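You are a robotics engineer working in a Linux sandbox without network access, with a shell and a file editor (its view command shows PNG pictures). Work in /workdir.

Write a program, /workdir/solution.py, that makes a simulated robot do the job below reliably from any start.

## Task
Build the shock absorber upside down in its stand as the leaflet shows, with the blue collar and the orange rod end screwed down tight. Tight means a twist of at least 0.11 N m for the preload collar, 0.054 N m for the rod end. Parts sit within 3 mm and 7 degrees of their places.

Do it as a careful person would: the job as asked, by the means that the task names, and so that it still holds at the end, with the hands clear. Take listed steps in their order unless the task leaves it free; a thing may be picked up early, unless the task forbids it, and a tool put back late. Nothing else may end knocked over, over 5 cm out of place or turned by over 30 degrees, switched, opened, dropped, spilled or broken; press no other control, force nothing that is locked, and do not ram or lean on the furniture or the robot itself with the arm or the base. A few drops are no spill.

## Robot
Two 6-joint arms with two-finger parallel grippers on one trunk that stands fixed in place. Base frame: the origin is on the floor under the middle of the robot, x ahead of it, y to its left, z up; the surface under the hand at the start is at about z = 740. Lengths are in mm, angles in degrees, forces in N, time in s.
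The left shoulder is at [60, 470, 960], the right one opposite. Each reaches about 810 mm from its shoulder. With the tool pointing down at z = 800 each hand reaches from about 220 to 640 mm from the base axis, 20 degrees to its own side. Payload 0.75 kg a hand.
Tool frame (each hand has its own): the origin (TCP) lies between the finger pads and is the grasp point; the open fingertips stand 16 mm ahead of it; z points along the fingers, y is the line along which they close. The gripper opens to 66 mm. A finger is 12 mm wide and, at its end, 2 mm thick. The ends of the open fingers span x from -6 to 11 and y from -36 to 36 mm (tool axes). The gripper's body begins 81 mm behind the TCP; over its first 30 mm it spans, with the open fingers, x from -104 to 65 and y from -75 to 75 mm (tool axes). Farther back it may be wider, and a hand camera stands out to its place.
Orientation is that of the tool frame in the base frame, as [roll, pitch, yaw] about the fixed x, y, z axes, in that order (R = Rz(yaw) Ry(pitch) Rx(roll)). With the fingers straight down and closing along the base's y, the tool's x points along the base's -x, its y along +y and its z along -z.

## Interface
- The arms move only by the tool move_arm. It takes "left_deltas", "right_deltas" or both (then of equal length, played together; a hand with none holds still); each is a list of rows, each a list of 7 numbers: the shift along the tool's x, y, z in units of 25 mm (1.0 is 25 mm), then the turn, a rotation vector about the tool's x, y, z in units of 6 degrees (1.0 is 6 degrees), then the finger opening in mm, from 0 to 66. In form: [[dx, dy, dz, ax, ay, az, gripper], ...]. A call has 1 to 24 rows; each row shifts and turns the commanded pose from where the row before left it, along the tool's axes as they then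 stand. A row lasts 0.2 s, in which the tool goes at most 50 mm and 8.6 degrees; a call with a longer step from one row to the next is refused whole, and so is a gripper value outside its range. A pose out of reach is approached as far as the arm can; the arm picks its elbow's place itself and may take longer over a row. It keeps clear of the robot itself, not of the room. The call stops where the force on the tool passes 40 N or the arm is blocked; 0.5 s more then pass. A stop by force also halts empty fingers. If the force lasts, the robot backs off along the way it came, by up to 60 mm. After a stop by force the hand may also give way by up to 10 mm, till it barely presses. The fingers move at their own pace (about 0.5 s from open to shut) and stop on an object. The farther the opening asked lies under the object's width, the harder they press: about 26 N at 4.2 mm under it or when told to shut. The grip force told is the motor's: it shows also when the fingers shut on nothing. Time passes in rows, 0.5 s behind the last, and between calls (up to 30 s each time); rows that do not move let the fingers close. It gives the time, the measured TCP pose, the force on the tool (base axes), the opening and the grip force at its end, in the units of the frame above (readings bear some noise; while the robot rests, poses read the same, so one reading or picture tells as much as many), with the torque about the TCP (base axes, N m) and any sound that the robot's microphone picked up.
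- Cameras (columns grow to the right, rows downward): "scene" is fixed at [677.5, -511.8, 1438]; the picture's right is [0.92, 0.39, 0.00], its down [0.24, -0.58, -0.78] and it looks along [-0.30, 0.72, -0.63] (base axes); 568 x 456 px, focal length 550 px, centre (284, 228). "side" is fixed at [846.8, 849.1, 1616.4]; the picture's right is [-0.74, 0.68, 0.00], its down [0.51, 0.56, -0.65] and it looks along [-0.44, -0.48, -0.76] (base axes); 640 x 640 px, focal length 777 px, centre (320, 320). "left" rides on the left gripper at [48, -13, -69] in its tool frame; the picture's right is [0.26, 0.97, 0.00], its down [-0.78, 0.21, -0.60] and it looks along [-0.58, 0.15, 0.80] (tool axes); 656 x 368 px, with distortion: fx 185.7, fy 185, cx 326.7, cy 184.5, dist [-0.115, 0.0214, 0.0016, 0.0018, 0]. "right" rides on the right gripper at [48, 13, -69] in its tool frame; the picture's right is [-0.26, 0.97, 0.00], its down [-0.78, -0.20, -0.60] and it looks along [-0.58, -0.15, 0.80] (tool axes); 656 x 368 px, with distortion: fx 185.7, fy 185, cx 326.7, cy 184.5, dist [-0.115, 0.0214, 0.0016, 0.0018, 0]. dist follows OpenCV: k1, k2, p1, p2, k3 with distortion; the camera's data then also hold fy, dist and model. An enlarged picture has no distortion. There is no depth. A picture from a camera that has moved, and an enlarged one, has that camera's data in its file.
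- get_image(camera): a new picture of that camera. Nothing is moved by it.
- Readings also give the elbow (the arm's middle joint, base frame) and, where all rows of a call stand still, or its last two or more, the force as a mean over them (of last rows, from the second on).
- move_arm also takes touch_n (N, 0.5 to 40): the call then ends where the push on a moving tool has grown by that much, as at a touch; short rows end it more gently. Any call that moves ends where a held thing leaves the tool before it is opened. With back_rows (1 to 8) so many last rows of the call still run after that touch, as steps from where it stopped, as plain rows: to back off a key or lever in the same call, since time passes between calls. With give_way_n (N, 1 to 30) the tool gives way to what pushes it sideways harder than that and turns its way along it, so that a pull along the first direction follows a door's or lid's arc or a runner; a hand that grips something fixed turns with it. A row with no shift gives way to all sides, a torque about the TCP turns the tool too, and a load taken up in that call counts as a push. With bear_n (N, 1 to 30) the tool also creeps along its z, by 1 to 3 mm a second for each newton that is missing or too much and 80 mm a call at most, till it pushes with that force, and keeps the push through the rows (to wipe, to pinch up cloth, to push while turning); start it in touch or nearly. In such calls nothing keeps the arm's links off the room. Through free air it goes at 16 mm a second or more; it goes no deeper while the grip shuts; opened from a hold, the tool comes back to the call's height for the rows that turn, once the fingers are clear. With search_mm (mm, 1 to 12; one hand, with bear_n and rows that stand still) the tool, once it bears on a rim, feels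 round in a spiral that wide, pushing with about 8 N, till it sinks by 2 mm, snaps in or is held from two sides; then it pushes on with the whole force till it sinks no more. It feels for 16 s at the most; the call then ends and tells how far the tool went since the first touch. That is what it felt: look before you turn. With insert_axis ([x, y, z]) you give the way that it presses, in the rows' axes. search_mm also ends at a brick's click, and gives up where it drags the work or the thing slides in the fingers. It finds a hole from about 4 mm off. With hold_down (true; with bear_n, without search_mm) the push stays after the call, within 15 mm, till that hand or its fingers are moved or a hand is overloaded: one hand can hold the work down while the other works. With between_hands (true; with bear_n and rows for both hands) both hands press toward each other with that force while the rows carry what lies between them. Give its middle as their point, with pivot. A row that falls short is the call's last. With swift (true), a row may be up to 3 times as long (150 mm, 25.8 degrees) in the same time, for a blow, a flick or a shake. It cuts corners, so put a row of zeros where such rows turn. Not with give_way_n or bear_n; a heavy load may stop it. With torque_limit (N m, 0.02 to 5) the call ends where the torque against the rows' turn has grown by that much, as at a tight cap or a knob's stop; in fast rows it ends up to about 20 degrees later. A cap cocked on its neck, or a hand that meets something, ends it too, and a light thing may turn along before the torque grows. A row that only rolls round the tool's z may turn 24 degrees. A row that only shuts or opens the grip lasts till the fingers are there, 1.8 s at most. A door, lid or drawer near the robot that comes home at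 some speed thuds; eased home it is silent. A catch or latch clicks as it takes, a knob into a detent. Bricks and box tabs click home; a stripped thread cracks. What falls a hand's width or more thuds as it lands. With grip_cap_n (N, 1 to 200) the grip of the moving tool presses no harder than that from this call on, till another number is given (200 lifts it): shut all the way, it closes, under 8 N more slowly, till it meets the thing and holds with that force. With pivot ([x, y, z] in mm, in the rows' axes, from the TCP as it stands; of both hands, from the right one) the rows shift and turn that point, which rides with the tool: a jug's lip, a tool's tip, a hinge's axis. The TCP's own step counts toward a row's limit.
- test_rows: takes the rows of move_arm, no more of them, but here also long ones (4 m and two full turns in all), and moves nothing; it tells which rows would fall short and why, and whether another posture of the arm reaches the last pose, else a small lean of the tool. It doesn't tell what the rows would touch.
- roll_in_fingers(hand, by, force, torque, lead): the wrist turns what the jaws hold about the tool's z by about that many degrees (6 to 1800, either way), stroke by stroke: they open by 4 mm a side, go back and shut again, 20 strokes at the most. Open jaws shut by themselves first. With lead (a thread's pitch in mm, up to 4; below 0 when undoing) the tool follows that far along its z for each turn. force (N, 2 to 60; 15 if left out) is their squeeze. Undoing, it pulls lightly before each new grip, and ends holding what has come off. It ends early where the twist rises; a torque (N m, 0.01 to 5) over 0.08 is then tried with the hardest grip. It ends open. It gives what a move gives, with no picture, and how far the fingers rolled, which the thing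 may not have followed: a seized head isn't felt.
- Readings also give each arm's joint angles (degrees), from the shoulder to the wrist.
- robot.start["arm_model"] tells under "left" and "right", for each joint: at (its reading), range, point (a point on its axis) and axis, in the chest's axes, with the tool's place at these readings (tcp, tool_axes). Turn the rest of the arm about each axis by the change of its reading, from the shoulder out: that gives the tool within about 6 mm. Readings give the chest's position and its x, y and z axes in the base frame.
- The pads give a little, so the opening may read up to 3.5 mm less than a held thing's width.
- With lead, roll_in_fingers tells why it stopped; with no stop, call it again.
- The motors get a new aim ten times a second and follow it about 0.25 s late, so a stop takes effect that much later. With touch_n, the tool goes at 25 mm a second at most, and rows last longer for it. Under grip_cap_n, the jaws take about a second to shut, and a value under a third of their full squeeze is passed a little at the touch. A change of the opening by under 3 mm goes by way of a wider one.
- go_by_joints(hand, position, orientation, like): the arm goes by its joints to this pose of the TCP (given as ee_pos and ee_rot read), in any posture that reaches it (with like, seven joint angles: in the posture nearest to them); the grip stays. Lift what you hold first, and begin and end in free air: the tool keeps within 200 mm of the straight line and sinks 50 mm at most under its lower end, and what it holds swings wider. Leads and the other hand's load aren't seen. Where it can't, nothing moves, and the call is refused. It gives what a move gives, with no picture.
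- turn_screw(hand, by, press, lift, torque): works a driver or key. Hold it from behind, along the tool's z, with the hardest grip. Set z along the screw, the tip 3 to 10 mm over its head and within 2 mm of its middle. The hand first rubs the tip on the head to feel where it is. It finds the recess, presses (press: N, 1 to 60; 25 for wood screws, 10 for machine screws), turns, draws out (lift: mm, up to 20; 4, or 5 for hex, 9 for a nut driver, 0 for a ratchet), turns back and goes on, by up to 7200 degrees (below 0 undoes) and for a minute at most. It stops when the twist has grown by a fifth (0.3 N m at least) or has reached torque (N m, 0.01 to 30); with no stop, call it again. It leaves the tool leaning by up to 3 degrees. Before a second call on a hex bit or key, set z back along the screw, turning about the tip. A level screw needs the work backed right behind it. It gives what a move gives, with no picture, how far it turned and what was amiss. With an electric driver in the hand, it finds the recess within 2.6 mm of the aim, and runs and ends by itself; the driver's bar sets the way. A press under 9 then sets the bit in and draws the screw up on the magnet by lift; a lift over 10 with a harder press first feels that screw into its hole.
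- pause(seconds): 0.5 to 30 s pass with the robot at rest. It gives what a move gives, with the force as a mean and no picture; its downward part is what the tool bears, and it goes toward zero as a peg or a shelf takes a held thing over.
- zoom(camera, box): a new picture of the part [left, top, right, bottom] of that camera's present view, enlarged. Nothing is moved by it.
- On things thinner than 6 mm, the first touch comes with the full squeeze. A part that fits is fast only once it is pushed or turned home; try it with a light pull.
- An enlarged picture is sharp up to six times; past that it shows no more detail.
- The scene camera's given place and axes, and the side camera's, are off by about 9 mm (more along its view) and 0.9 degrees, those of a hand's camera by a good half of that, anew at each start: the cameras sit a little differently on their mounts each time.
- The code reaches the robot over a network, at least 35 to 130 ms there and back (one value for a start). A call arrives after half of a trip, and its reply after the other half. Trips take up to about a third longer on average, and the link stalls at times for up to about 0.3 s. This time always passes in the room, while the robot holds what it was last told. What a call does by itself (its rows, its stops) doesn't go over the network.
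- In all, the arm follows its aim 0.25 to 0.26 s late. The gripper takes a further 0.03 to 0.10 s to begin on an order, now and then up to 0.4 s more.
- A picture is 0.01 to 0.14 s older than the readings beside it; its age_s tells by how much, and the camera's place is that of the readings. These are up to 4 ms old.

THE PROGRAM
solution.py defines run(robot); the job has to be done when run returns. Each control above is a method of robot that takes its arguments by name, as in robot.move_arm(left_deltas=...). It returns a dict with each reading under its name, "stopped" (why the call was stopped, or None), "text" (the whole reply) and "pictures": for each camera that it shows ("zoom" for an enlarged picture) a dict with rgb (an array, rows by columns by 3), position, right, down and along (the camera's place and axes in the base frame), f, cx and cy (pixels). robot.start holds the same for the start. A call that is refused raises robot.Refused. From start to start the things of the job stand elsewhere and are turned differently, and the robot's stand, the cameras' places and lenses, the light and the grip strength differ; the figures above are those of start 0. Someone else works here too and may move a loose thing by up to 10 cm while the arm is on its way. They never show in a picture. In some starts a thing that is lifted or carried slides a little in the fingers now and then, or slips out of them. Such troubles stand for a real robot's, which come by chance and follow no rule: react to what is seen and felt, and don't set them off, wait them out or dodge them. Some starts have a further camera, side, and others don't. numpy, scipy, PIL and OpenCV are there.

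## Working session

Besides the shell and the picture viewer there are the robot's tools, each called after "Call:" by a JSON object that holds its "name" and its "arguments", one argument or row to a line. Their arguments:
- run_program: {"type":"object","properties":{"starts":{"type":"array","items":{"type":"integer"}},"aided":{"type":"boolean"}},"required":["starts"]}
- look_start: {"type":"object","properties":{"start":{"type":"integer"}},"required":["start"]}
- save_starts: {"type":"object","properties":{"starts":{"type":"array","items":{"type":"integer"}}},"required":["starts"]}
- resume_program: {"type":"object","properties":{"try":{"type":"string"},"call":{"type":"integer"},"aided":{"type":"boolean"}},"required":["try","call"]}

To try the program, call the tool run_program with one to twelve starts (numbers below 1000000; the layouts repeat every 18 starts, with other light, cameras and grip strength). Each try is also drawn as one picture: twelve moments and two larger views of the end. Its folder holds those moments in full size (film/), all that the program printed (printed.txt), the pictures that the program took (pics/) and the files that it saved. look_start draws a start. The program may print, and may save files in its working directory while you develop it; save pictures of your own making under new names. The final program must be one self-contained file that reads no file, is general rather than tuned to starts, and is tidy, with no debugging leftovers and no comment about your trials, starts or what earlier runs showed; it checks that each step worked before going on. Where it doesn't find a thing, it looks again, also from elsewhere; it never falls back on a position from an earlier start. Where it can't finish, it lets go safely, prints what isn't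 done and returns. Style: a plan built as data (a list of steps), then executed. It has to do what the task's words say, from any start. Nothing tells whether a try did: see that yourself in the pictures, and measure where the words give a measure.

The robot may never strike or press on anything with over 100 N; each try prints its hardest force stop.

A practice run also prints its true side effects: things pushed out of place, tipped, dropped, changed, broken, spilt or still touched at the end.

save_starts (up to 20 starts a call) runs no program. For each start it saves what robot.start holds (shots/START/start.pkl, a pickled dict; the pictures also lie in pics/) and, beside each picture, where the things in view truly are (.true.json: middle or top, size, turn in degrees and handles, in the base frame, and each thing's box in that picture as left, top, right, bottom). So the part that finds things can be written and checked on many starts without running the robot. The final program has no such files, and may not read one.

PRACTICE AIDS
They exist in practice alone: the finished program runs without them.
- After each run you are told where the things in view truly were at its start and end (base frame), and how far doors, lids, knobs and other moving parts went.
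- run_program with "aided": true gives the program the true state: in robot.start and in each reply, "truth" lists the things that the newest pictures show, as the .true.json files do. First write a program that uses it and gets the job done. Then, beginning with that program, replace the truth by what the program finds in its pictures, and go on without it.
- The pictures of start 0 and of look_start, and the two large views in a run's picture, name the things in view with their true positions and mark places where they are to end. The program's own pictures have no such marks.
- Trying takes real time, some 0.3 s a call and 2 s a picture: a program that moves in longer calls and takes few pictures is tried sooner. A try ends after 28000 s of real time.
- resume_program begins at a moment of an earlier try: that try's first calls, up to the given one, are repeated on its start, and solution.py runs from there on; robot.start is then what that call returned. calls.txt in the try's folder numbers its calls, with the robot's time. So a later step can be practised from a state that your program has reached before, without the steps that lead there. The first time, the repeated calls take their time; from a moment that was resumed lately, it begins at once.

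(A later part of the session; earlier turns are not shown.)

```bash
cd /workdir; cat src/50_bench.py
```

```text
# ------------------------------------------------------ the bench, planning

def skin(shape, spacing):
    """Points spread over the sides and tops of a shape."""
    points = []
    for piece in (piece for piece in shape if not piece.flat):
        rings = piece.corners.reshape(2, -1, 3)
        sides = np.roll(rings, -1, 1) - rings

        def shares(length):
            return np.linspace(0, 1, int(length.max() / spacing) + 2)[:, None, None]

        lower, upper = ((ring + shares(norm(sides)) * side).reshape(-1, 3) for ring, side in zip(rings, sides))
        points += [upper + shares(norm(way)) * way for way in (lower - upper, upper.mean(0) - upper)]
    points = np.vstack([each.reshape(-1, 3) for each in points])
    points = points[np.argsort(-points[:, 2], kind="stable")]
    return points[np.unique(np.round(points / spacing), axis=0, return_index=True)[1]]


def levelled(pose):
    return shift([*origin(pose)[:2], TABLE]) @ turn(Z, yaw_of(pose))


def squared_up(kind, pose):
    """A thing's pose with a slight tilt taken out, and with its own y axis level if it is round."""
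    axis = axis_of(pose) * (-1 if kind.reversible and axis_of(pose)[2] < 0 else 1)
    tilt = angle_between(axis, Z)
    tilt -= wrap(tilt, 90) * (abs(wrap(tilt, 90)) < 7)
    frame = turn(Z, heading(axis)) @ turn(Y, tilt)
    if len(kind.yaws) > 1:
        frame = turn(swing(axis, axis_of(frame))) @ shift(-origin(pose)) @ pose
    return shift(kind.middle(pose)) @ frame @ shift(-Z * kind.height / 2)


def hovering(poses, height):
    """Tool poses raised, and drawn aside so that the camera sees past what the fingers hold."""
    return shift(Z * height - 22 * unit(poses[..., :3, 0] * [1, 1, 0])) @ poses


def backed(poses, distance):
    return poses @ shift(-Z * distance)


@dataclass
class Grasp:
    """A way to take a thing: place is the thing's pose, grip the tool's pose in the thing's frame."""

    cost: float
    arm: Arm = None
    place: np.ndarray = None
    grip: np.ndarray = None
    direct: bool = True         # whether it goes straight to its place, or is set down first


class Bench:
    """What is known to be on the bench, and the search for poses that keep clear of it."""

    CELL = 5
    ROWS, COLUMNS = np.arange(180, 680, CELL), np.arange(-480, 480, CELL)
    CELLS = grid(ROWS, COLUMNS, [TABLE])
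    SKINS = {kind: skin(kind.shape[kind is HOLDER:], 15 if kind is LEAFLET else 5)
             for kind in (STAND, HOLDER, LEAFLET, *PARTS)}

    def __init__(self):
        self.places = {}
        self.built = []
        self.builder = None
        self.lifted_from = np.eye(4)
        self.room = np.zeros(len(self.CELLS))
        self.clutter = np.zeros((0, 3))

    def blinds(self, *but):
        return [(kind.shape, pose) for kind, pose in self.places.items() if kind in PARTS and kind not in but]

    def over(self, kind, points, margin):
        """Which points lie over a thing, or within margin of that."""
        if kind not in self.places:
            return np.zeros(points.shape[:-1], bool)
        frame = levelled(self.places[kind])
        corners = carry(inverse(frame) @ self.places[kind], kind.corners())[:, :2]
        local = carry(inverse(frame), points)[..., :2]
        return ((local > corners.min(0) - margin) & (local < corners.max(0) + margin)).all(-1)

    def floor(self, points, margin=1.5):
        return TABLE + np.maximum(6.0 * self.over(HOLDER, points, margin), 14.0 * self.over(STAND, points, margin))

    def rested(self, kind, pose):
        """A part's pose, squared up, and set on the floor under it unless it is aslant."""
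        pose = squared_up(kind, pose)
        lowest = carry(pose, kind.corners())[:, 2].min()
        floors = self.floor(kind.middle(pose) + grid((-4, 4), (-4, 4), [0]), 0)
        aslant = abs(wrap(angle_between(axis_of(pose), Z), 90)) > 1
        level = np.clip(lowest, TABLE, TABLE + 6) if aslant else floors[abs(floors - lowest).argmin()]
        return shift(Z * (level + kind.corners()[:, 2].min() * abs(axis_of(pose)[2]) - lowest)) @ pose

    def chart(self, views):
        """Map the bare bench and, with a guess at its height, whatever else lies there."""
        seen, bare, coloured = np.zeros((3, len(self.CELLS)), bool)
        for view in views:
            shown, pixels = view.shows(self.CELLS), view.project(self.CELLS)[None]
            seen |= shown
            bare |= shown & (sample(view.colour("bench"), pixels)[0] > 0.5)
            coloured |= shown & (sample(view.colour("yellow") + view.colour("blue"), pixels)[0] > 0.5)
        known = np.any([self.over(kind, self.CELLS, 10) for kind in self.places], 0)

        def patches(cells):
            image = cells.reshape(len(self.ROWS), -1).astype(np.uint8)
            return cv2.morphologyEx(image, cv2.MORPH_OPEN, np.ones((3, 3), np.uint8))

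        self.room = self.CELL * cv2.distanceTransform(1 - patches(~bare & ~known), cv2.DIST_L2, 5).ravel()
        clutter = patches(seen & ~bare & ~known)
        clutter[1::2] = clutter[:, 1::2] = 0
        clutter = clutter.ravel() > 0
        self.clutter = np.vstack([self.CELLS[clutter] + 12 * Z, self.CELLS[clutter & ~coloured] + 42 * Z])

    def clearance(self, arm, angles, opening, points, load=()):
        """How near the hand, its load (pieces in the tool's frame) and the arm come to points, up to 40 mm."""
        pieces = gripper(opening) + list(load)
        normals = np.vstack([piece.normals for piece in pieces])
        offsets = np.concatenate([piece.offsets + 4 * (piece.middle[2] < -70) for piece in pieces])
        high = points[points[:, 2] > TABLE + 100]
        result = []
        for elbow, pose in zip(*arm.linkage.joints(angles)):
            local = (points - origin(pose)) @ pose[:3, :3]
            local = local[(local[:, 2] < (100 if load else 40)) & (norm(local[:, :2]) < 150)]
            nearest = (local @ normals.T - offsets).reshape(-1, 6).max(1).min(initial=40)
            wrist = carry(pose, -Z * arm.linkage.tool)
            for a, b, radius in ((arm.linkage.shoulder, elbow, 45), (elbow, wrist, 35)):
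                along = np.clip((high - a) @ (b - a) / norm(b - a) ** 2, 0, 1)
                nearest = (norm(high - a - np.outer(along, b - a)) - radius).min(initial=nearest)
            result.append(nearest)
        return np.array(result)

    def solids(self, *but):
        return np.vstack([np.zeros((0, 3))] + [carry(pose, self.SKINS[kind])
                                               for kind, pose in self.places.items() if kind not in but])

    def cost(self, arm, poses, opening, *but):
        """How awkward and how tight tool poses are; infinite where they are impossible."""
        angles = arm.linkage.angles(poses.reshape(-1, 4, 4))
        corners = np.vstack([piece.corners for piece in gripper(opening)])
        placed = carry(poses.reshape(-1, 4, 4), corners)
        above = placed[..., 2] - self.floor(placed) - np.where(corners[:, 2] > 0, 0, 6)
        cost = arm.strain(angles) + np.where(above.min(1) > -0.7, 2 * ramp(above.min(1), 1.2, -0.7), np.inf)
        leaflet = self.solids(*(kind for kind in self.places if kind is not LEAFLET))
        for points, least, ample, weight in ((leaflet, 4, 35, 4), (self.solids(LEAFLET, *but), 0.3, 9, 4),
                                             (self.clutter, -np.inf, 14, 8)):
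            possible = np.isfinite(cost)
            if possible.any():
                clear = self.clearance(arm, angles[possible], opening, points)
                cost[possible] += np.where(clear > least, weight * ramp(clear, ample, max(least, -6)) ** 2, np.inf)
        return cost.reshape(poses.shape[:-2])

    def route(self, arm, goal):
        """Joint angles that lead to a pose: directly where there is room, else straight up and over the top."""
        load = []
        if arm.load:
            load = [slab(0, arm.load.height, 2 * arm.load.radius, 2 * arm.load.radius, at=arm.load_pose)]
        corners = np.vstack([piece.corners for piece in gripper(arm.gap) + load])
        points = np.vstack([self.solids(), self.clutter + 20 * Z])

        def through(poses, fineness):
            stops = arm.linkage.angles(np.array(poses))
            rows = (abs(np.diff(stops, axis=0)) @ [0.3, 0.3, 0.2, 0.15, 0.15, 0.15] * fineness).astype(int) + 1
            return np.vstack([np.linspace(a, b, n + 1)[1:] for a, b, n in zip(stops, stops[1:], rows)])

        def shortfall(poses):
            """How much room is lacking on a way; less is asked for near its ends."""
            path = through(poses[:1] + poses, 3)
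            tools = arm.linkage.pose(path)
            clear = np.min([self.clearance(arm, path, arm.gap, points, load), arm.trunk_gap(path) + 20,
                            carry(tools, corners)[..., 2].min(1) - TABLE - 6], 0)
            wanted = [max(2, clear[end] - 2) + 0.15 * norm(origin(tools - tools[end])) for end in (0, -1)]
            return (np.minimum(np.min(wanted, 0), 22) - clear).max()

        rise, routes = [arm.pose], []
        for height in np.arange(min(origin(arm.pose)[2], origin(goal)[2]), 1130, 30):
            if height > origin(arm.pose)[2]:
                rise.append(arm.raised(arm.pose, height))
            rest = [arm.raised(goal, height), goal] if height > origin(goal)[2] else [goal]
            routes.append((shortfall(rise[-1:] + rest), through(rise + rest, 1)))
            if routes[-1][0] <= 0:
                break
        lacking, path = min(routes, key=lambda route: route[0])
        if lacking > 18:
            arm.snags.append(goal)
            raise Trouble(f"there is no free way for the {arm.hand} arm")
        return path

    def seated(self, kind):
        """The pose that a part has in its place."""
        if kind is BODY or BODY not in self.built:
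            return self.places[STAND] @ shift(Z * HANDLING[kind].level)
        return self.places[BODY] @ shift(Z * (HANDLING[kind].level - HANDLING[BODY].level))

    def way_in(self, kind):
        """How far over its place a part meets the slot or the tip of the shaft."""
        return (STAND.height if kind is BODY else HANDLING[BODY].level + BODY.height) - HANDLING[kind].level

    def mounting_costs(self, arm, kind, grips):
        """The turns in which a part can go to its place, and the cost of each with each grip."""
        handling = HANDLING[kind]
        targets = self.seated(kind) @ turn(Z, np.arange(0, 360, 180 if kind is BODY else 15))
        down = shift(Z * handling.thread) @ targets[:, None] @ grips
        entry = shift(Z * (self.way_in(kind) + 10)) @ targets[:, None] @ grips
        stages = [down, entry, hovering(entry, 8)]
        if kind is ROD_END:
            stages = [arm.reaching(stage) for stage in stages + [down @ turn(Z, angle) for angle in (30, 60, 90)]]
        return targets, np.max([self.cost(arm, stage, handling.opening(), kind) for stage in stages], 0)

    def bare_spots(self, arm, kind):
        """Up to four (point, cost) where an arm could leave a part for the builder."""
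        usable = (self.room >= 20) & (self.builder.distance(self.CELLS) < 572) & (self.CELLS[:, 0] > 255)
        cells, room = self.CELLS[usable], self.room[usable]
        for margin in range(60, 15, -10):
            for other in (other for other in self.places if other is not kind):
                taken = self.over(other, cells, margin + (60 if other is LEAFLET else -5 if other is HOLDER else 5))
                room = np.where(taken, np.minimum(room, margin - 10), room)
        costs = (6 * ramp(room, 55, 10) ** 2 + 2 * ramp(self.builder.distance(cells), 520, 572) ** 2
                 + 4 * ramp(arm.distance(cells), 540, 720)
                 + norm(cells - origin(self.places.get(kind, self.lifted_from))) / 200)
        costs[room < 20] = np.inf
        spots = []
        while len(spots) < 4 and np.isfinite(costs).any():
            spots.append((cells[costs.argmin()], costs.min()))
            costs[norm(cells - spots[-1][0]) < 50] = np.inf
        if not spots:
            raise Trouble(f"there is no room to set the {kind.name} down")
        return spots

    def resting_costs(self, arm, kind, grips):
        """Poses for a part on the bare bench, and the cost of each with each grip.

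        They are upright if the grip allows; else the part lies so that the next grip gets it further.
        """
        handling, lean, across = HANDLING[kind], angle_between(axis_of(grips[0]), -Z), grips[0, :3, 1]
        upright = lean < (35 if kind is BODY else 70)
        tilts = np.arange(-handling.rights, handling.rights + 1, 10) if upright else (-90, 90) if lean < 150 else (180,)
        ways = list(product(self.bare_spots(arm, kind), range(0, 360, 30), np.radians(tilts)))
        targets = np.array([shift(spot + Z * (kind.radius * abs(np.sin(tilt)) + kind.height * abs(np.cos(tilt)) / 2))
                            @ turn(Z, yaw) @ turn(across, np.degrees(tilt)) @ shift(-Z * kind.height / 2)
                            for (spot, _), yaw, tilt in ways])
        extra = np.array([cost + 14 * abs(tilt) * upright for (_, cost), _, tilt in ways])
        if not upright:
            later = np.vstack([handling.grips(side * (tilts[-1] - 40), 2) for side in (-1, 1)])
            later = targets[:, None] @ later[abs(later[:, :3, 1] @ across) > 0.99]
            extra += self.cost(self.builder, later, handling.opening(), kind).min(1)
        down = targets[:, None] @ grips
        above = arm.strain(arm.linkage.angles(hovering(down, 50)))
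        return targets, np.maximum(self.cost(arm, down, handling.opening(), kind), above) + extra[:, None]

    def grasp(self, arm, kind, placing_costs, least_lean, most_lean):
        """The cheapest way for an arm to take a thing, counting what it then costs to put it down."""
        handling, place = HANDLING[kind], squared_up(kind, self.places[kind])
        ends = [place]
        if kind.reversible and axis_of(place)[2] < 0.5:
            ends.append(place @ shift(Z * kind.height) @ DOWN)
        best = Grasp(np.inf)
        leans = dict.fromkeys(side * lean for lean in range(least_lean, most_lean + 1, 5) for side in (-1, 1))
        for lean, shallower, end in product(leans, (0, 2, 4), ends):
            extra = (wrap(lean, 90 if least_lean else 360) / 18) ** 2 + 0.6 * shallower
            if extra >= best.cost:
                continue
            grips = handling.grips(lean, shallower)
            tools = end @ grips
            stages = (tools, backed(tools, 25), backed(tools, 90), shift(Z * 35) @ tools)
            costs = np.max([self.cost(arm, stage, handling.opening(), kind) for stage in stages], 0)
            costs += extra + (np.degrees(tools[:, 2, 1]) / 7) ** 2 + (handling.width(grips) - handling.widths[1]) / 2
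            if costs.min() < best.cost:
                costs += placing_costs(arm, kind, grips if kind is BODY and not least_lean else grips[:1])[1].min(0)
            if costs.min() < best.cost:
                best = Grasp(costs.min(), arm, end, grips[costs.argmin()])
        return best

    def rolling_costs(self, kind, place):
        """The builder's upright grips on a threaded part, from its first tool roll to its last, and their costs."""
        tool = shift(carry(place, Z * HANDLING[kind].hold) + Z * PAD_Z) @ turn(Z, yaw_of(place)) @ DOWN
        tool = self.builder.reaching(tool)
        roll = self.builder.linkage.angles(tool)[5] - self.builder.offsets[5]
        tools = tool @ turn(Z, np.arange(np.ceil(-16.2 - roll / 10), 17 - roll / 10) * 10)
        costs = self.cost(self.builder, tools, HANDLING[kind].opening(), STAND, *PARTS)
        return tools, costs + angle_between(axis_of(tool), -Z)

    def stroke(self, kind):
        """The tool's pose at the start of a long, free stroke on a part on the shock, and the stroke's angle."""
        tools, costs = self.rolling_costs(kind, self.places[kind])
        sides = np.round(abs(wrap(yaw_of(tools) - yaw_of(self.places[kind]), 180)) / 10)
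        extra = np.select([sides == 0, sides == 9], [0, 2], np.inf) if kind is ROD_END else 0 * sides
        cost, first, last = min((costs[first:last + 1].max() + extra[first] + 100 / (last - first), first, last)
                                for last in range(len(tools)) for first in range(last - 2))
        if not np.isfinite(cost):
            raise Trouble(f"there is no room to turn the {kind.name}")
        return tools[first], 10 * (last - first)

    def viewpoints(self):
        """Up to three poses from which the builder can look down on the shock, the handiest first."""
        arm = self.builder
        poses = hovering(self.rolling_costs(ROD_END, self.seated(ROD_END))[0], 30)
        poses = np.array([arm.raised(pose, 0) for pose in poses])
        rolls = arm.linkage.angles(poses)[:, 5]
        costs = self.cost(arm, poses, 66, STAND, *PARTS) + abs(rolls - arm.angles[5]) / 100
        chosen = []
        while len(chosen) < 3 and np.isfinite(costs).any():
            chosen.append(poses[costs.argmin()])
            costs[abs(rolls - rolls[costs.argmin()]) < 45] = np.inf
        return chosen

    def stand_shift(self):
        """The shift of the stand, none or 40 mm, that gives the builder room and reach to screw."""
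        stand = self.places[STAND]
        others = np.vstack([self.solids(STAND), self.clutter, carry(self.places[HOLDER], skin(HOLDER.shape, 10))])
        others = others[others[:, 2] < TABLE + 20]

        def cost(way):
            place = shift(way) @ stand
            room = norm(np.maximum(abs(carry(inverse(place), others)[:, :2]) - [44, 32], 0)).min() - 4
            rolling = [np.minimum(self.rolling_costs(kind, place @ shift(Z * HANDLING[kind].level))[1], 10).mean()
                       for kind in (COLLAR, ROD_END)]
            return sum(rolling) + (3.5 + 6 * ramp(room, 10, 0) if way.any() else 0)

        ways = [np.zeros(3)]
        if cost(ways[0]) > 3.5:
            ways += list(carry(turn(Z, np.arange(0, 360, 15)), X * 40))
        return min(ways, key=cost)
```

```bash
cd /workdir; cat dev/tail.py; cat dev/ed.py; cat dev/ev.py; cat dev/mock.py
```

```text
# ======================= development only =======================
import pickle, time, traceback
np.set_printoptions(precision=1, suppress=True, linewidth=220)
cv2.setNumThreads(1)
class Log:
    def __init__(s, robot):
        s.r = robot; s.start = robot.start; s.Refused = robot.Refused; s.truth = {}; s.age = {}; s.log = []; s.ev = []; s.log.append(('start', {}, s.slim(robot.start))); s.t = 0
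    def slim(s, r):
        for t in r.get('truth', []): s.truth[t['name']] = t; s.age[t['name']] = len(s.log)
        r = {k: v for k, v in r.items()}; r['real'] = time.time(); r['text'] = r['text'][:1800]
        r['pictures'] = {c: {k: (cv2.imencode('.jpg', v[..., ::-1], [1, 96, cv2.IMWRITE_JPEG_SAMPLING_FACTOR, cv2.IMWRITE_JPEG_SAMPLING_FACTOR_444])[1] if k == 'rgb' else v) for k, v in p.items()} for c, p in r.get('pictures', {}).items()}; return r
    def __getattr__(s, n):
        def f(**k):
            if time.time() - T0 > LIMIT or len(TROUBLES) > MOST: raise SystemError('dev limit')
            r = getattr(s.r, n)(**k); s.log.append((n, k, s.slim(r))); s.t = r.get('time_s', s.t)
            x = [l for l in r['text'].split('\n') if n != 'zoom' and l and not l.startswith(('left_', 'right_', 'chest', 'time_s', 'left joints', 'right joints', 'truth', 'head pan'))]
            if x: say('   !!', ' / '.join(x)[:260])
            return r
        return f
def say(*a): print(f'{len(LOG.log)-1:4d}', *a)
TN = {'stand': 'shock stand', 'holder': 'shock parts holder'}
def versus(kind, pose):
    if pose is None: return 'none'
    t = LOG.truth.get(TN.get(kind.name, kind.name)); m = kind.middle(pose)
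    s = f'{m} y{yaw_of(pose):.1f} t{angle_between(axis_of(pose), Z):.1f}'
    return s + (f" | err {m - t['centre']} y{t['yaw']:.0f} t{t['tilt']}{'' if LOG.age[t['name']] >= len(LOG.log)-2 else ' (old)'}" if t else '')
DEPTH = [0]
_spot, _refine, _view = spot, refine, Arm.view
def spot(view, kind, *a):
    DEPTH[0] += 1; r = _spot(view, kind, *a); DEPTH[0] -= 1; return r
def refine(view, kind, *a, **k):
    r = _refine(view, kind, *a, **k)
    if not DEPTH[0]:
        say(f'      see {kind.name} {r[0]:.2f}', versus(kind, r[1]))
        LOG.ev.append(dict(call=view.call, kind=kind.name, merit=r[0], pose=r[1], camera=view.camera, args=a, kw=k, blinds=[(next((K.name for K in (STAND, *PARTS) if K.shape is sh), view.gap), P) for sh, P in view.blinds]))
    return r
def view_(self, box):
    v = _view(self, box); v.call = len(LOG.log) - 1; v.gap = self.gap; LOG.log[-1][2]['camera'] = v.camera; LOG.log[-1][2]['tool'] = self.pose; return v
Arm.view = view_
def trace(cls, name, after, before=None):
    f = getattr(cls, name)
    def g(self, *a, **k):
        if before: say(before(self, *a))
        r = f(self, *a, **k); x = after and after(self, r, *a)
        if x: say(x)
        return r
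    setattr(cls, name, g)
TR = []
def _l(s, r, point, line, height, *a):
    x = f'      lower to {height:.1f} {r} ' + ' '.join(f'({p[0]:.1f},{p[1]:.1f},{p[2] + origin(line)[2] - height:.1f}|{F:.0f})' for P, F in TR for p in [carry(inverse(line) @ P, point)]); return x
_lower, _settle = Arm.lower, Arm.settle
def lower_(s, *a): TR.clear(); r = _lower(s, *a); say(_l(s, r, *a)); return r
def settle_(s, goal, point, *a):
    TR.clear(); TR.append((s.pose, 0)); _settle(s, goal, point, *a); say('      settle', *[carry(P, point) - carry(goal, point) for P, F in TR], f'ang {angle_between(axis_of(goal), axis_of(s.pose)):.1f} F{TR[-1][1]:.0f}')
Arm.lower, Arm.settle = lower_, settle_
def _s(s, r, *a):
    e = LOG.log[-1][2]; TR.append((s.pose, e[s.hand + '_contact_force'][2])); e['qc'] = s.command; e['q'] = s.reading
trace(Arm, '_send', _s)
trace(Arm, 'grip', lambda s, r, o: f'      grip {s.hand} {o:.0f} -> {s.gap}' if o == 0 else '')
TW = []
trace(Arm, 'roll', lambda s, r, *a: TW.append(f'{s.angles[5]:.0f}:{s.twist:.2f}/{s.push:.0f}' + ('S' if r else '')))
def rel(kind):
    T = LOG.truth
    return f"rel {wrap(T[kind.name]['yaw'] - T['shock body']['yaw'])} z {T[kind.name]['centre'][2]} stand {T['shock stand']['yaw']}" if T else ''
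trace(Job, 'leave', None, lambda s, a: f'    leave {a.load.name} ' + rel(a.load))
def _w(s, r, arm, h, *a): kind = COLLAR if h is HANDLING[COLLAR] else ROD_END; x = f'    wind {r} {s.turned[kind]:.0f} {rel(kind)} gap {arm.gap} ' + ' '.join(TW); TW.clear(); return x
trace(Job, 'pull_tight', _w)
trace(Job, 'choose_grasp', lambda s, g, k: f'    grasp {k.name} {g.cost:.1f} ' + (f'{g.arm.hand} direct={g.direct} lean {angle_between(axis_of(g.grip), -Z):.0f} q {g.arm.linkage.angles(g.place @ g.grip).round()}' if g.arm else ''))
trace(Job, 'recognise', lambda s, r, k, v: f'    recognise {k.name} {r} ' + versus(k, s.places.get(k)))
trace(Job, 'examine_shaft', lambda s, r, a: f'      shaft tip off {carry(inverse(s.bench.seated(BODY)) @ s.places[BODY], Z * 115)} ' + versus(BODY, s.places[BODY]))
trace(Job, 'examine_load', lambda s, r, a: f'      in hand {carry(a.load_pose, Z * HANDLING[a.load].hold)} axis {np.degrees(axis_of(a.load_pose)[:2])} gap {a.gap}')
trace(Job, 'travel', lambda s, r, a, g: f'    travel {a.hand} {origin(g).round()} err {origin(a.pose) - origin(g)} q {a.angles.round()}')
for _n in ('set_down', 'insert'): trace(Job, _n, None, lambda s, a, _n=_n: f'  {_n} {a.load.name}')
_perform, _run = perform, run
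def perform(robot, job, step):
    say(f'STEP {step.what}  t={LOG.t:.0f} real={time.time() - T0:.0f} cpu={time.process_time():.0f}'); r = _perform(robot, job, step)
    if step.action.__name__ == 'calibrate': say('offsets', *[(a.offsets * 10).round() / 10 for a in job.arms])
    return r and step.what != STOP_AFTER
def run(robot):
    global LOG, T0
    LOG = Log(robot); T0 = time.time()
    try: _run(LOG)
    except Exception: print(traceback.format_exc())
    finally: pickle.dump(LOG.log, open('log.pkl', 'wb')); pickle.dump(LOG.ev, open('ev.pkl', 'wb'))
_print = print
def print(*a):
    _print(*a, file=open('trace.txt', 'a'))
    if not str(a[0])[:4].strip().isdigit(): _print(*a); TROUBLES.append(a)
STANDS = {0: [352.0, 237.0], 1: [459.0, 65.0], 2: [482.0, 187.0], 3: [375.0, 115.0], 4: [447.0, 132.0], 5: [487.0, 139.0], 6: [393.0, 208.0], 7: [467.0, 225.0], 8: [436.0, 225.0], 9: [502.0, 119.0], 10: [425.0, 242.0], 11: [363.0, 130.0], 12: [455.0, 183.0], 13: [465.0, 11.0], 14: [341.0, 84.0], 15: [413.0, 109.0], 16: [381.0, 127.0], 17: [346.0, 226.0]}
_travel = Job.travel
def travel_(s, arm, goal):
    if arm.load and 'truth' in LOG.start:
        t = next((t for l in LOG.log for t in l[2].get('truth', []) if t['name'] == 'shock stand'))
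        layout = min(STANDS, key=lambda k: norm(np.array(STANDS[k]) - t['centre'][:2]))
        if FAKE.get(layout) is arm.load:
            del FAKE[layout]; path = s.bench.route(arm, goal); arm.follow(path[:max(1, int(len(path) * .4))]); say('   !! FAKE DROP', arm.load.name, origin(arm.pose))
            arm.grip(arm.gap + 10); arm.grip(0); raise Trouble('fake drop')
    _travel(s, arm, goal)
Job.travel = travel_
trace(Arm, 'trim', lambda s, r, d: f'      trim {s.hand} {d:.1f}')
trace(Arm, 'drag', lambda s, r, w: f'      drag {w} to {origin(s.pose)}', lambda s, w: f'      drag from {origin(s.pose)}')
FAKE = {0: BODY, 6: ROD_END, 12: SEAT, 10: SPRING, 14: COLLAR, 7: BUMP_STOP}
TROUBLES = []; LIMIT = 4200; MOST = 7
def sub(f,*pairs):
    import glob
    f=glob.glob('/workdir/src/'+f+'*')[0] if '/' not in f else f
    s=open(f).read()
    for a,b in pairs:
        assert a in s,(f,a);s=s.replace(a,b)
    open(f,'w').write(s)
def block(f,start,end,new):
    import glob
    f=glob.glob('/workdir/src/'+f+'*')[0]
    s=open(f).read();a=s.index(start);b=s.index(end,a+1) if end else len(s)
    open(f,'w').write(s[:a]+new+s[b:])
from lib import *
ims=[];lab=[]
args=sys.argv[1:];N=int(os.environ.get('N',400));G=float(os.environ.get('G',.7))
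for run,calls in zip(args[::2],args[1::2]):
    L=loadrun(run);E=events(run)
    for c in eval('['+calls+']'):
        es=[e for e in E if e['call']==c and e['pose'] is not None]
        if not es:
            v=view_at(L,c);ims.append(cv2.resize(v.bgr,(N,N)));lab.append(f'{run[9:]}:{c}');continue
        e=max(es,key=lambda e:e['merit']);v=view_at(L,c,e['blinds']);k=KINDS[e['kind']];P=e['pose']
        lk=v.likeness(k.shape,P,np.zeros((1,3)),1.2)[0]/k.contrast;ins=v.shows(carry(P,np.vstack([p.corners for p in k.shape if p.colour]))).mean()
        print(run,c,k.name,f"merit {e['merit']:.2f} agree {v.agreement(k.shape,P):.2f} like {lk:.2f} sight {ins:.2f}",v.size)
        ims.append(draw(v.bgr,v,[(k.shape,P)],G,crop=(k.middle(P),float(os.environ.get('Z',1.3))*np.hypot(k.radius,k.height/2)+5,N)));lab.append(f"{run[9:]}:{c} {e['merit']:.2f}")
montage(ims,min(len(ims),1600//N),N,'/workdir/v/a.jpg',lab)
# whole plan on an ideal robot with vision stubbed: finds crashes and planning dead ends
import lib
from scene import *
import traceback
class V:
    def __init__(s): s.blinds=[]
    def behind(s,b): return s
class Gap(float):
    def __sub__(s,o): return 0.
class M:
    Refused=KeyboardInterrupt;start=st
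    def __init__(s): s.P={h:read_pose(st,h) for h in ('left','right')};s.g={h:66. for h in s.P};s.rows=0;s.calls=0;s.kind=STAND;s.tw=0
    def move_arm(s,left_deltas=None,right_deltas=None,**k):
        h='left' if left_deltas else 'right';s.calls+=1;K=s.J.arms[h=='right'].linkage
        for r in left_deltas or right_deltas:
            r=np.array(r);assert norm(r[:3])<=2 and (norm(r[3:6])*6<=8.6 or (not r[:5].any() and abs(r[5])<=4)),r
            s.P[h]=s.P[h]@shift(r[:3]*25)@turn(r[3:6]*6);s.g[h]=r[6] or Gap(HANDLING[s.kind].widths[1]-1);s.rows+=1
            q=K.angles(s.P[h]);assert ((q>K.low)&(q<K.high)).all() and q[2]>5,q
            if not r[6] and not r[:5].any(): s.tw+=r[5]*6
        o={'stopped':None,'text':''};H=HANDLING[s.kind]
        for h,P in s.P.items(): o.update({h+'_ee_pos':origin(P),h+'_ee_rot':Rotation.from_matrix(P[:3,:3]).as_euler('xyz',degrees=True),h+'_finger_gap':s.g[h],h+'_contact_force':[0,0,0],h+'_ft_torque':[0,0,.5*(H.pitch>0 and s.tw>H.winding())]})
        return o
Arm.PLAY=Arm.PLAY*float(os.environ.get("P",0));Arm.view=lambda s,b:V();Arm.bear=lambda s,f:None
lib.refine=lambda v,k,g,*a,**kw:(.5 if len(g)==1 and 'axes' in kw else .9,g[len(g)//2 if len(a)>3 else 0]);lib.fit=lambda s,p,*a:p
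_r=Bench.route;HI=[]
def route(s,a,g): p=_r(s,a,g);HI.append(round(origin(a.linkage.pose(p))[:,2].max()-max(origin(g)[2],origin(a.pose)[2])));return p
Bench.route=route
def go(s,prep=None,upto=None):
    J,B,A=scene(s);m=M();m.J=J;t0=time.time();HI.clear()
    if prep: prep(J,B)
    for a in A:a.robot=m
    for step in PLAN:
        if step.action in (Job.calibrate,Job.survey): continue
        if step.arguments and m.kind is not step.arguments[0]:
            if m.kind is upto: break
            m.kind=step.arguments[0];m.tw=0
        try:
            if not perform(m,J,replace(step,tries=2)): print(s,'FAILED',step.what);return False
        except Exception: print(s,traceback.format_exc()[-900:]);return False
    print(s,'ok calls',m.calls,'rows',m.rows,'cpu',round(time.time()-t0),'detours',[h for h in HI if h>70],flush=True);return True
if __name__=='__main__':
    for s in eval(sys.argv[1]): go(s)
```

```bash
cd /workdir; awk '$1>=570' runs/027_start87/trace.txt | cut -c1-330 | head -150
```

```text
 570     travel left [436. 112. 905.] err [ 2.  -1.6  3.7] q [-44. -43.  55.  -0.  77. -44.]
 571       see rod end 0.58 [434.3 108.2 905.2] y-179.3 t0.7 | err [-5.7 -1.8  9.2] y0 t4
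 571       see rod end 0.58 [434.3 108.2 905.2] y-179.3 t0.7 | err [-5.7 -1.8  9.2] y0 t4
 571       see rod end 0.57 [434.3 108.2 905.2] y-179.3 t0.7 | err [-5.7 -1.8  9.2] y0 t4
 571       in hand [ 4.  -1.6  0.5] axis [-0.5 -0.5] gap 7.0
 572       see stand 0.98 [410.2 109.2 754.9] y105.5 t0.0 | err [-1.8 -0.8 -0.1] y106 t0
 573       shaft tip off [  0.2  -0.3 115. ] [410.3 109.3 812.4] y105.5 t0.2 | err [-1.7 -0.7 -0.6] y-74 t0
 579       lower to 874.9 False (0.8,0.2,4.8|-0) (-0.9,-0.4,4.7|7) (-2.7,-1.6,4.6|12) (0.5,0.6,4.5|4) (1.9,1.4,4.9|1)
 580       see rod end 0.57 [409.  109.5 893.4] y-179.6 t0.2 | err [-6.  -1.5  9.4] y-1 t3
 580       see rod end 0.57 [409.  109.5 893.4] y-179.6 t0.2 | err [-6.  -1.5  9.4] y-1 t3
 580       see rod end 0.58 [409.  109.5 893.4] y-179.6 t0.2 | err [-6.  -1.5  9.4] y-1 t3
 580       in hand [ 4.1 -1.6  0.2] axis [-0.5 -0.5] gap 7.0
 590       lower to 865.9 False (-0.4,0.0,15.2|0) (-1.4,-0.4,15.0|-0) (-0.5,-0.1,14.9|-0) (-0.7,0.1,13.9|2) (-0.7,0.1,13.8|3) (-0.6,0.2,13.7|6) (-0.6,0.1,13.6|7) (-0.2,0.2,13.6|4) (-1.1,-1.1,13.4|11) (1.3,0.2,13.8|3)
 591       see rod end 0.58 [410.3 109.3 893.3] y-179.7 t0.4 | err [-6.7 -1.7  9.3] y-1 t4
 591       see rod end 0.58 [410.3 109.3 893.3] y-179.7 t0.4 | err [-6.7 -1.7  9.3] y-1 t4
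 591       see rod end 0.59 [410.3 109.2 893.3] y-179.7 t0.4 | err [-6.7 -1.8  9.3] y-1 t4
 591       in hand [ 4.2 -1.6  0.1] axis [-0.6 -0.5] gap 7.0
 593     travel left [437. 111. 905.] err [ 3.  -0.7  5.2] q [-43. -43.  55.  -0.  77. -44.]
 594       see rod end 0.51 [435.5 109.  906.6] y-179.3 t0.8 | err [-6.5 -2.   9.6] y0 t4
 594       see rod end 0.50 [435.5 109.  906.6] y-179.3 t0.8 | err [-6.5 -2.   9.6] y0 t4
 594       see rod end 0.53 [435.5 108.9 906.6] y-179.3 t0.8 | err [-6.5 -2.1  9.6] y0 t4
 594       in hand [ 4.3 -1.6 -0.2] axis [-0.7 -0.5] gap 7.0
 595       see stand 0.95 [410.1 109.1 754.9] y105.5 t0.0 | err [-1.9 -0.9 -0.1] y106 t0
 596       shaft tip off [  0.1  -0.3 115. ] [410.3 109.2 812.4] y105.5 t0.2 | err [-1.7 -0.8 -0.6] y-74 t0
 598       lower to 874.9 True (1.2,0.2,0.2|2)
 599       see rod end 0.41 [408.5 109.9 888.6] y-179.6 t0.4 | err [-6.5 -2.1  9.6] y-1 t3
 599       see rod end 0.32 [408.5 110.  883.5] y-179.6 t0.4 | err [-6.5 -2.   4.5] y-1 t3
 599       see rod end 0.35 [408.5 110.1 883.5] y-179.6 t0.4 | err [-6.5 -1.9  4.5] y-1 t3
 599       in hand [ 4.5 -1.7 -0.6] axis [-0.7 -0.5] gap 7.0
 611       lower to 865.9 False (1.1,0.7,9.2|1) (-0.4,-0.0,9.2|1) (-0.3,-0.0,7.3|3) (-1.2,-0.5,6.6|6) (0.4,-2.5,6.1|8) (2.2,-0.7,6.3|7) (1.3,-0.3,6.3|7) (0.8,0.3,6.5|6) (-1.5,-0.6,6.4|8) (-1.1,-1.2,6.2|11) (1.6,0.7,6.4|4) (2.6,2.0,6.8|3)
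 612       see rod end 0.34 [406.6 110.7 886.3] y-179.7 t0.9 | err [-6.4 -2.3 10.3] y-1 t2
 612       see rod end 0.39 [406.6 110.8 881. ] y-179.7 t0.9 | err [-6.4 -2.2  5. ] y-1 t2
 612       see rod end 0.40 [406.6 110.8 881. ] y-179.7 t0.9 | err [-6.4 -2.2  5. ] y-1 t2
 612       in hand [ 4.7 -1.7 -1. ] axis [-0.7 -0.5] gap 7.0
 614     travel left [437. 111. 903.] err [-0.5 -2.6  6.2] q [-44. -43.  54.  -0.  78. -44.]
 615       see rod end 0.46 [431.9 107.1 907.4] y-179.8 t0.4 | err [-7.1 -1.9 10.4] y-1 t3
 615       see rod end 0.46 [431.9 107.1 907.4] y-179.8 t0.4 | err [-7.1 -1.9 10.4] y-1 t3
 615       see rod end 0.46 [431.9 107.1 907.4] y-179.8 t0.4 | err [-7.1 -1.9 10.4] y-1 t3
 615       in hand [ 4.8 -2.1 -1.4] axis [-0.8 -0.5] gap 7.0
 616       see stand 0.96 [410.1 109.3 754.7] y105.5 t0.0 | err [-1.9 -0.7 -0.3] y106 t0
 617       shaft tip off [  0.1  -0.4 115. ] [410.3 109.4 812.2] y105.5 t0.2 | err [-1.7 -0.6 -0.8] y-74 t0
 621       lower to 874.7 True (0.2,-0.8,4.9|-1) (0.0,-0.1,2.1|3) (0.4,0.1,-1.1|2)
 622       see rod end 0.45 [411.6 110.4 886.9] y-179.2 t0.4 | err [-7.4 -2.6 10.9] y0 t4
 622       see rod end 0.38 [411.6 110.4 885.7] y-179.2 t0.4 | err [-7.4 -2.6  9.7] y0 t4
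 622       see rod end 0.38 [411.6 110.4 885.8] y-179.2 t0.4 | err [-7.4 -2.6  9.8] y0 t4
 622       in hand [ 4.9 -2.3 -1.6] axis [-0.8 -0.5] gap 7.0
 625       lower to 865.7 False (-0.4,-0.2,7.0|8) (-1.4,-0.6,7.1|12) (1.0,0.6,7.4|4)
 626       see rod end 0.43 [411.  110.9 886.4] y-179.4 t0.3 | err [-7.  -2.1 11.4] y0 t4
 626       see rod end 0.32 [411.  110.8 885.2] y-179.4 t0.3 | err [-7.  -2.2 10.2] y0 t4
 626       see rod end 0.32 [411.  110.8 885.2] y-179.4 t0.3 | err [-7.  -2.2 10.2] y0 t4
 626       in hand [ 5.  -2.4 -1.8] axis [-0.9 -0.5] gap 7.0
 627   set_down rod end
 629     travel left [334.  17. 787.] err [-0.9 -2.8  6. ] q [-59. -38.  71.  -1.  46.   2.]
 630       see rod end 0.32 [329.2  17.2 791.1] y119.8 t10.5 | err [-7.8  4.2 11.1] y-61 t13
 630       see rod end 0.42 [329.2  17.2 791.8] y119.8 t10.5 | err [-7.8  4.2 11.8] y-61 t13
 630       see rod end 0.44 [329.2  17.2 791.8] y119.8 t10.5 | err [-7.8  4.2 11.8] y-61 t13
 630       in hand [ 5.2 -2.4 -3.2] axis [-0.9 -0.5] gap 7.0
 634       lower to 740.9 False (0.7,-0.0,12.4|7) (1.3,-1.0,12.3|13) (1.1,-0.8,12.5|2)
 636     travel left [316.  90. 783.] err [0.9 0.3 3.5] q [-56. -44.  83.   0.  50. -27.]
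 637       see rod end 0.34 [310.9  90.3 787.1] y150.1 t0.5 | err [-8.1  0.3 13.1] y-31 t4
 637       see rod end 0.34 [310.9  90.3 787.1] y150.1 t0.5 | err [-8.1  0.3 13.1] y-31 t4
 637       see rod end 0.35 [310.9  90.3 787.1] y150.1 t0.5 | err [-8.1  0.3 13.1] y-31 t4
 637       in hand [ 5.4 -2.4 -3.6] axis [-0.9 -0.5] gap 7.0
 641       lower to 739.5 False (0.5,-1.4,14.4|12) (0.1,-0.9,14.6|-2) (0.1,-1.0,14.6|1)
 644     travel left [317. 185. 783.] err [-1.3  1.   1.4] q [-47. -54. 102.  -2.  42.  43.]
 645       see rod end 0.22 [313.7 190.9 784.9] y90.3 t0.3 | err [-5.3  4.9 13.9] y-90 t4
 645       see rod end 0.17 [313.6 190.9 778.5] y90.3 t0.3 | err [-5.4  4.9  7.5] y-90 t4
 645       see rod end 0.18 [313.7 190.9 778.5] y90.3 t0.3 | err [-5.3  4.9  7.5] y-90 t4
 645       in hand [ 5.4 -2.4 -3.6] axis [-0.9 -0.5] gap 7.0
 649       lower to 739.5 False (-0.0,-0.9,14.2|16) (-2.2,1.2,14.4|-2) (-1.8,0.8,14.5|0)
 653     travel left [495. 172. 783.] err [-1.1  2.1 -3.6] q [-34. -32.  60.  -0.  61. -35.]
 654       see rod end 0.46 [488.9 172.1 779.7] y-179.8 t0.5 | err [-8.1 -2.9 13.7] y0 t2
 654       see rod end 0.10 [488.9 172.1 773. ] y-179.8 t0.5 | err [-8.1 -2.9  7. ] y0 t2
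 654       see rod end 0.10 [488.9 172.1 773. ] y-179.8 t0.5 | err [-8.1 -2.9  7. ] y0 t2
 654       in hand [ 5.7 -2.8 -3.8] axis [-0.9 -0.6] gap 7.0
 658       lower to 739.5 False (0.3,-3.8,14.6|6) (0.4,-3.7,14.6|9) (-0.8,-1.6,14.5|3)
 661     travel left [281.  40. 783.] err [0.8 0.5 6.1] q [-63. -41.  76.   1.  53. -33.]
 662       see rod end 0.35 [275.8  40.5 789.4] y149.5 t1.0 | err [-9.2  0.5 13.4] y-30 t3
 662       see rod end 0.35 [275.8  40.5 789.4] y149.5 t1.0 | err [-9.2  0.5 13.4] y-30 t3
 662       see rod end 0.35 [275.8  40.5 789.4] y149.5 t1.0 | err [-9.2  0.5 13.4] y-30 t3
 662       in hand [ 5.9 -3.  -3.9] axis [-0.9 -0.5] gap 7.0
 666       lower to 739.5 False (2.2,-2.0,14.8|8) (2.2,-2.0,14.8|10) (-0.4,0.2,14.9|3)
put the rod end on: the rod end cannot be set down as it is held
 668   insert rod end
 669     travel left [437. 120. 900.] err [1.1 0.6 0.4] q [-43. -44.  58.   0.  75. -59.]
 670       see rod end 0.32 [432.8 116.2 901.7] y-164.1 t0.3 | err [-7.2 -4.8 13.7] y16 t2
 670       see rod end 0.16 [432.8 116.2 899.2] y-164.1 t0.3 | err [-7.2 -4.8 11.2] y16 t2
 670       see rod end 0.32 [432.7 116.2 901.7] y-164.1 t0.3 | err [-7.3 -4.8 13.7] y16 t2
 670       in hand [ 6.1 -3.4 -4.3] axis [-1.  -0.5] gap 7.0
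 671       see stand 0.89 [410.  109.3 754.9] y105.5 t0.0 | err [-2.  -0.7 -0.1] y106 t0
 672       shaft tip off [  0.1  -0.4 115. ] [410.2 109.5 812.4] y105.5 t0.2 | err [-1.8 -0.5 -0.6] y-75 t0
 680       lower to 874.9 True (0.7,0.6,4.5|-2) (0.1,0.1,1.7|1) (-0.9,-0.5,1.0|2) (-0.5,-0.7,0.7|5) (-0.4,-0.5,0.7|8) (1.5,0.7,0.8|4) (2.7,1.5,1.1|1)
 681       see rod end 0.22 [408.4 111.8 887.9] y-164.5 t1.0 | err [-7.6 -5.2 12.9] y16 t1
 681       see rod end 0.22 [408.4 111.8 887.8] y-164.5 t1.0 | err [-7.6 -5.2 12.8] y16 t1
 681       see rod end 0.23 [408.4 111.9 887.8] y-164.5 t1.0 | err [-7.6 -5.1 12.8] y16 t1
 681       in hand [ 6.1 -3.4 -4.3] axis [-1.  -0.5] gap 7.0
 692       lower to 865.9 False (0.6,0.7,10.3|-0) (0.3,0.6,10.4|-1) (-1.1,-1.1,10.5|-0) (-1.3,-0.6,10.6|-0) (-1.3,-0.5,10.5|0) (0.2,0.6,10.3|2) (-0.4,-0.6,9.8|7) (0.8,0.1,9.5|5) (-0.3,-0.3,9.5|7) (-1.2,-1.2,9.7|8) (1.5,0.2,9.7|1)
 693       see rod end 0.28 [409.8 111.  887.9] y-164.4 t0.6 | err [-7.2 -5.  12.9] y16 t2
 693       see rod end 0.28 [409.8 111.  887.9] y-164.4 t0.6 | err [-7.2 -5.  12.9] y16 t2
 693       see rod end 0.29 [409.8 111.1 887.9] y-164.4 t0.6 | err [-7.2 -4.9 12.9] y16 t2
 693       in hand [ 6.1 -3.4 -4.3] axis [-1.  -0.5] gap 7.0
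 695     travel left [437. 120. 900.] err [ 0.7 -1.1  3.5] q [-43. -44.  58.   0.  75. -59.]
 696       see rod end 0.30 [432.2 114.5 904.6] y-164.3 t0.5 | err [-7.8 -5.5 13.6] y16 t3
 696       see rod end 0.30 [432.2 114.5 904.6] y-164.3 t0.5 | err [-7.8 -5.5 13.6] y16 t3
 696       see rod end 0.30 [432.2 114.5 904.6] y-164.3 t0.5 | err [-7.8 -5.5 13.6] y16 t3
 696       in hand [ 6.1 -3.5 -4.2] axis [-1.  -0.5] gap 7.0
 697       see stand 0.90 [410.  109.3 754.9] y105.5 t0.0 | err [-2.  -0.7 -0.1] y106 t0
 698       shaft tip off [  0.3  -0.3 115. ] [410.  109.5 812.4] y105.5 t0.2 | err [-2.  -0.5 -0.6] y-74 t0
 706       lower to 874.9 True (0.6,-0.9,3.1|2) (-0.7,-0.6,0.7|4) (-0.5,-0.5,0.6|5) (-0.5,-0.5,0.5|6) (-0.1,-0.5,0.5|4) (0.6,-0.1,0.5|4) (2.0,0.8,0.6|2)
 707       see rod end 0.29 [409.  111.4 888. ] y-164.5 t0.8 | err [-7.  -5.6 13. ] y16 t1
 707       see rod end 0.29 [409.  111.4 887.9] y-164.5 t0.8 | err [-7.  -5.6 12.9] y16 t1
 707       see rod end 0.30 [409.  111.4 888. ] y-164.5 t0.8 | err [-7.  -5.6 13. ] y16 t1
 707       in hand [ 6.1 -3.5 -4.2] axis [-1.  -0.5] gap 7.0
 718       lower to 865.9 False (1.1,1.9,9.9|-1) (-1.0,0.4,9.9|0) (-0.5,-0.2,9.9|-1) (-2.4,-1.2,9.7|2) (-0.0,-1.0,9.7|2) (-0.1,-0.7,9.7|2) (-0.4,-0.6,9.7|7) (-0.4,-0.4,9.7|6) (-0.5,-0.1,9.4|8) (0.4,0.7,9.6|6) (1.7,1.5,9.9|3)
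 719       see rod end 0.31 [408.4 110.9 890.2] y-164.5 t0.8 | err [-7.6 -5.1 15.2] y16 t1
 719       see rod end 0.22 [408.4 110.9 887.3] y-164.5 t0.8 | err [-7.6 -5.1 12.3] y16 t1
 719       see rod end 0.32 [408.4 110.9 888.4] y-164.5 t0.8 | err [-7.6 -5.1 13.4] y16 t1
 719       in hand [ 6.4 -3.4 -5.3] axis [-1.  -0.6] gap 7.0
 720   set_down rod end
 723     travel left [375. 192. 784.] err [ 0.7 -3.2  5.7] q [-36. -49.  93. -16.  46.  95.]
 724       see rod end 0.31 [375.7 196.8 790.7] y59.7 t10.6 | err [-1.3  9.8 13.7] y-120 t12
 724       see rod end 0.31 [375.7 196.8 790.7] y59.7 t10.6 | err [-1.3  9.8 13.7] y-120 t12
 724       see rod end 0.31 [375.7 196.8 790.7] y59.7 t10.6 | err [-1.3  9.8 13.7] y-120 t12
 724       in hand [ 7.  -3.9 -6.1] axis [-1.  -0.6] gap 7.0
 728       lower to 740.9 False (0.8,0.2,14.5|14) (-1.1,1.6,14.7|-2) (-1.4,1.9,14.7|2)
 732     travel left [283. -24. 783.] err [1.4 0.4 0.2] q [-62. -24.  44.  -9.  75. 120.]
 733       see rod end 0.24 [291.4 -19.7 785.4] y0.4 t9.6 | err [ 7.4  2.3 15.4] y-179 t12
 733       see rod end 0.24 [291.4 -19.7 785.4] y0.4 t9.6 | err [ 7.4  2.3 15.4] y-179 t12
 733       see rod end 0.26 [291.4 -19.7 785.4] y0.4 t9.6 | err [ 7.4  2.3 15.4] y-179 t12
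 733       in hand [ 7.  -3.9 -6.1] axis [-1.  -0.6] gap 7.0
 736       lower to 740.9 False (1.7,0.5,14.8|11) (1.5,1.7,15.2|1)
 739     travel left [283. 136. 783.] err [0.  1.6 3.1] q [-52. -48.  91. -11.  54. 134.]
 740       see rod end 0.21 [290.  141.6 788.4] y0.5 t10.1 | err [ 7.   3.6 15.4] y-179 t12
 740       see rod end 0.21 [290.  141.6 788.4] y0.5 t10.1 | err [ 7.   3.6 15.4] y-179 t12
 740       see rod end 0.23 [290.  141.5 788.4] y0.5 t10.1 | err [ 7.   3.5 15.4] y-179 t12
 740       in hand [ 7.  -3.9 -6.1] axis [-1.  -0.6] gap 7.0
 744       lower to 740.9 False (0.4,-2.4,14.5|10) (-0.5,-0.8,15.2|-1) (-0.6,-0.8,15.2|2)
 748     travel left [346.  67. 783.] err [-0.8 -0.5 -0.4] q [ -57.  -32.   60.    7.   71. -151.]
 749       see rod end 0.26 [349.2  59.5 784.2] y-89.6 t10.0 | err [  1.2 -10.5  14.2] y91 t12
 749       see rod end 0.26 [349.2  59.5 784.2] y-89.6 t10.0 | err [  1.2 -10.5  14.2] y91 t12
 749       see rod end 0.26 [349.2  59.5 784.2] y-89.6 t10.0 | err [  1.2 -10.5  14.2] y91 t12
 749       in hand [ 7.  -3.9 -6.1] axis [-1.  -0.6] gap 7.0
 752       lower to 740.9 False (0.6,-1.8,14.8|10) (0.8,-1.9,14.9|3)
put the rod end on: the rod end cannot be set down as it is held
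 754   insert rod end
 754   set_down rod end
put the rod end on: the rod end cannot be set down as it is held
 754   insert rod end
 754   set_down rod end
put the rod end on: the rod end cannot be set down as it is held
```

```bash
cd /workdir; awk '$1>=535 && $1<=571' runs/027_start87/trace.txt | cut -c1-250; cd dev; export OMP_NUM_THREADS=1 OPENBLAS_NUM_THREADS=1; N=530 Z=1.6 python ev.py 027_start87 567,569,571,580,594,599
```

```text
 545       lower to 865.8 False (1.9,1.7,12.5|2) (-1.5,-1.2,12.2|0) (-1.4,-1.2,12.0|1) (0.2,-0.5,11.7|1) (-0.2,0.0,11.6|2) (-1.2,-0.4,10.6|6) (-0.6,0.1,10.6|4) (-0.7,0.1,10.8|6) (-1.0,-0.3,10.6|11) (1.6,0.9,10.6|4) (2.8,1.4,11.0|2)
 546       see rod end 0.56 [408.1 111.8 890.2] y-179.4 t0.9 | err [-4.9 -1.2  6.2] y0 t2
 546       see rod end 0.56 [408.1 111.8 890.2] y-179.4 t0.9 | err [-4.9 -1.2  6.2] y0 t2
 546       see rod end 0.56 [408.1 111.8 890.2] y-179.4 t0.9 | err [-4.9 -1.2  6.2] y0 t2
 546       in hand [ 2.7 -1.2  3.2] axis [-0.4 -0.4] gap 7.0
 548     travel left [435. 111. 908.] err [ 2.2 -1.8  7.8] q [-44. -44.  54.  -0.  78. -44.]
 549       see rod end 0.57 [434.3 108.1 909.4] y-179.5 t0.9 | err [-4.7 -1.9  7.4] y0 t4
 549       see rod end 0.57 [434.3 108.1 909.4] y-179.5 t0.9 | err [-4.7 -1.9  7.4] y0 t4
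 549       see rod end 0.57 [434.3 108.1 909.4] y-179.5 t0.9 | err [-4.7 -1.9  7.4] y0 t4
 549       in hand [ 3.1 -1.4  2.4] axis [-0.4 -0.4] gap 7.0
 550       see stand 0.95 [410.2 109.2 754.8] y105.5 t0.0 | err [-1.8 -0.8 -0.2] y106 t0
 551       shaft tip off [  0.3  -0.2 115. ] [410.2 109.4 812.3] y105.5 t0.2 | err [-1.8 -0.6 -0.7] y-74 t0
 556       lower to 874.8 False (0.1,-0.6,4.9|-2) (1.2,0.1,2.9|3) (-0.7,-0.9,2.7|8) (0.7,0.5,2.5|2)
 557       see rod end 0.59 [409.4 111.5 891.4] y-179.1 t0.7 | err [-5.6 -1.5  7.4] y0 t3
 557       see rod end 0.59 [409.4 111.5 891.4] y-179.1 t0.7 | err [-5.6 -1.5  7.4] y0 t3
 557       see rod end 0.59 [409.4 111.5 891.4] y-179.1 t0.7 | err [-5.6 -1.5  7.4] y0 t3
 557       in hand [ 3.4 -1.5  1.7] axis [-0.4 -0.4] gap 7.0
 567       lower to 865.8 False (0.7,0.9,12.3|2) (-0.6,-0.1,12.6|2) (0.5,-0.0,12.5|1) (0.2,-0.2,12.5|4) (-0.7,-0.9,12.6|6) (-1.1,-0.6,12.6|6) (-1.0,-0.5,12.5|8) (1.5,1.2,12.5|4) (3.3,2.2,12.9|-0) (3.3,2.2,12.9|1)
 568       see rod end 0.56 [407.2 113.5 892.4] y-179.2 t1.4 | err [-5.8 -1.5  8.4] y0 t2
 568       see rod end 0.56 [407.2 113.5 892.4] y-179.2 t1.4 | err [-5.8 -1.5  8.4] y0 t2
 568       see rod end 0.56 [407.2 113.5 892.4] y-179.2 t1.4 | err [-5.8 -1.5  8.4] y0 t2
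 568       in hand [ 3.7 -1.6  1.1] axis [-0.5 -0.5] gap 7.0
 570     travel left [436. 112. 905.] err [ 2.  -1.6  3.7] q [-44. -43.  55.  -0.  77. -44.]
 571       see rod end 0.58 [434.3 108.2 905.2] y-179.3 t0.7 | err [-5.7 -1.8  9.2] y0 t4
 571       see rod end 0.58 [434.3 108.2 905.2] y-179.3 t0.7 | err [-5.7 -1.8  9.2] y0 t4
 571       see rod end 0.57 [434.3 108.2 905.2] y-179.3 t0.7 | err [-5.7 -1.8  9.2] y0 t4
 571       in hand [ 4.  -1.6  0.5] axis [-0.5 -0.5] gap 7.0Traceback (most recent call last):
  File "/workdir/dev/ev.py", line 9, in <module>
    v=view_at(L,c);ims.append(cv2.resize(v.bgr,(N,N)));lab.append(f'{run[9:]}:{c}');continue
  File "/workdir/dev/lib.py", line 66, in view_at
    r=L[call][2];p=dict(r['pictures']['zoom']);bgr=cv2.imdecode(p['rgb'],1);p['rgb']=bgr[...,::-1]
                        ~~~~~~~~~~~~~^^^^^^^^
KeyError: 'zoom'
```

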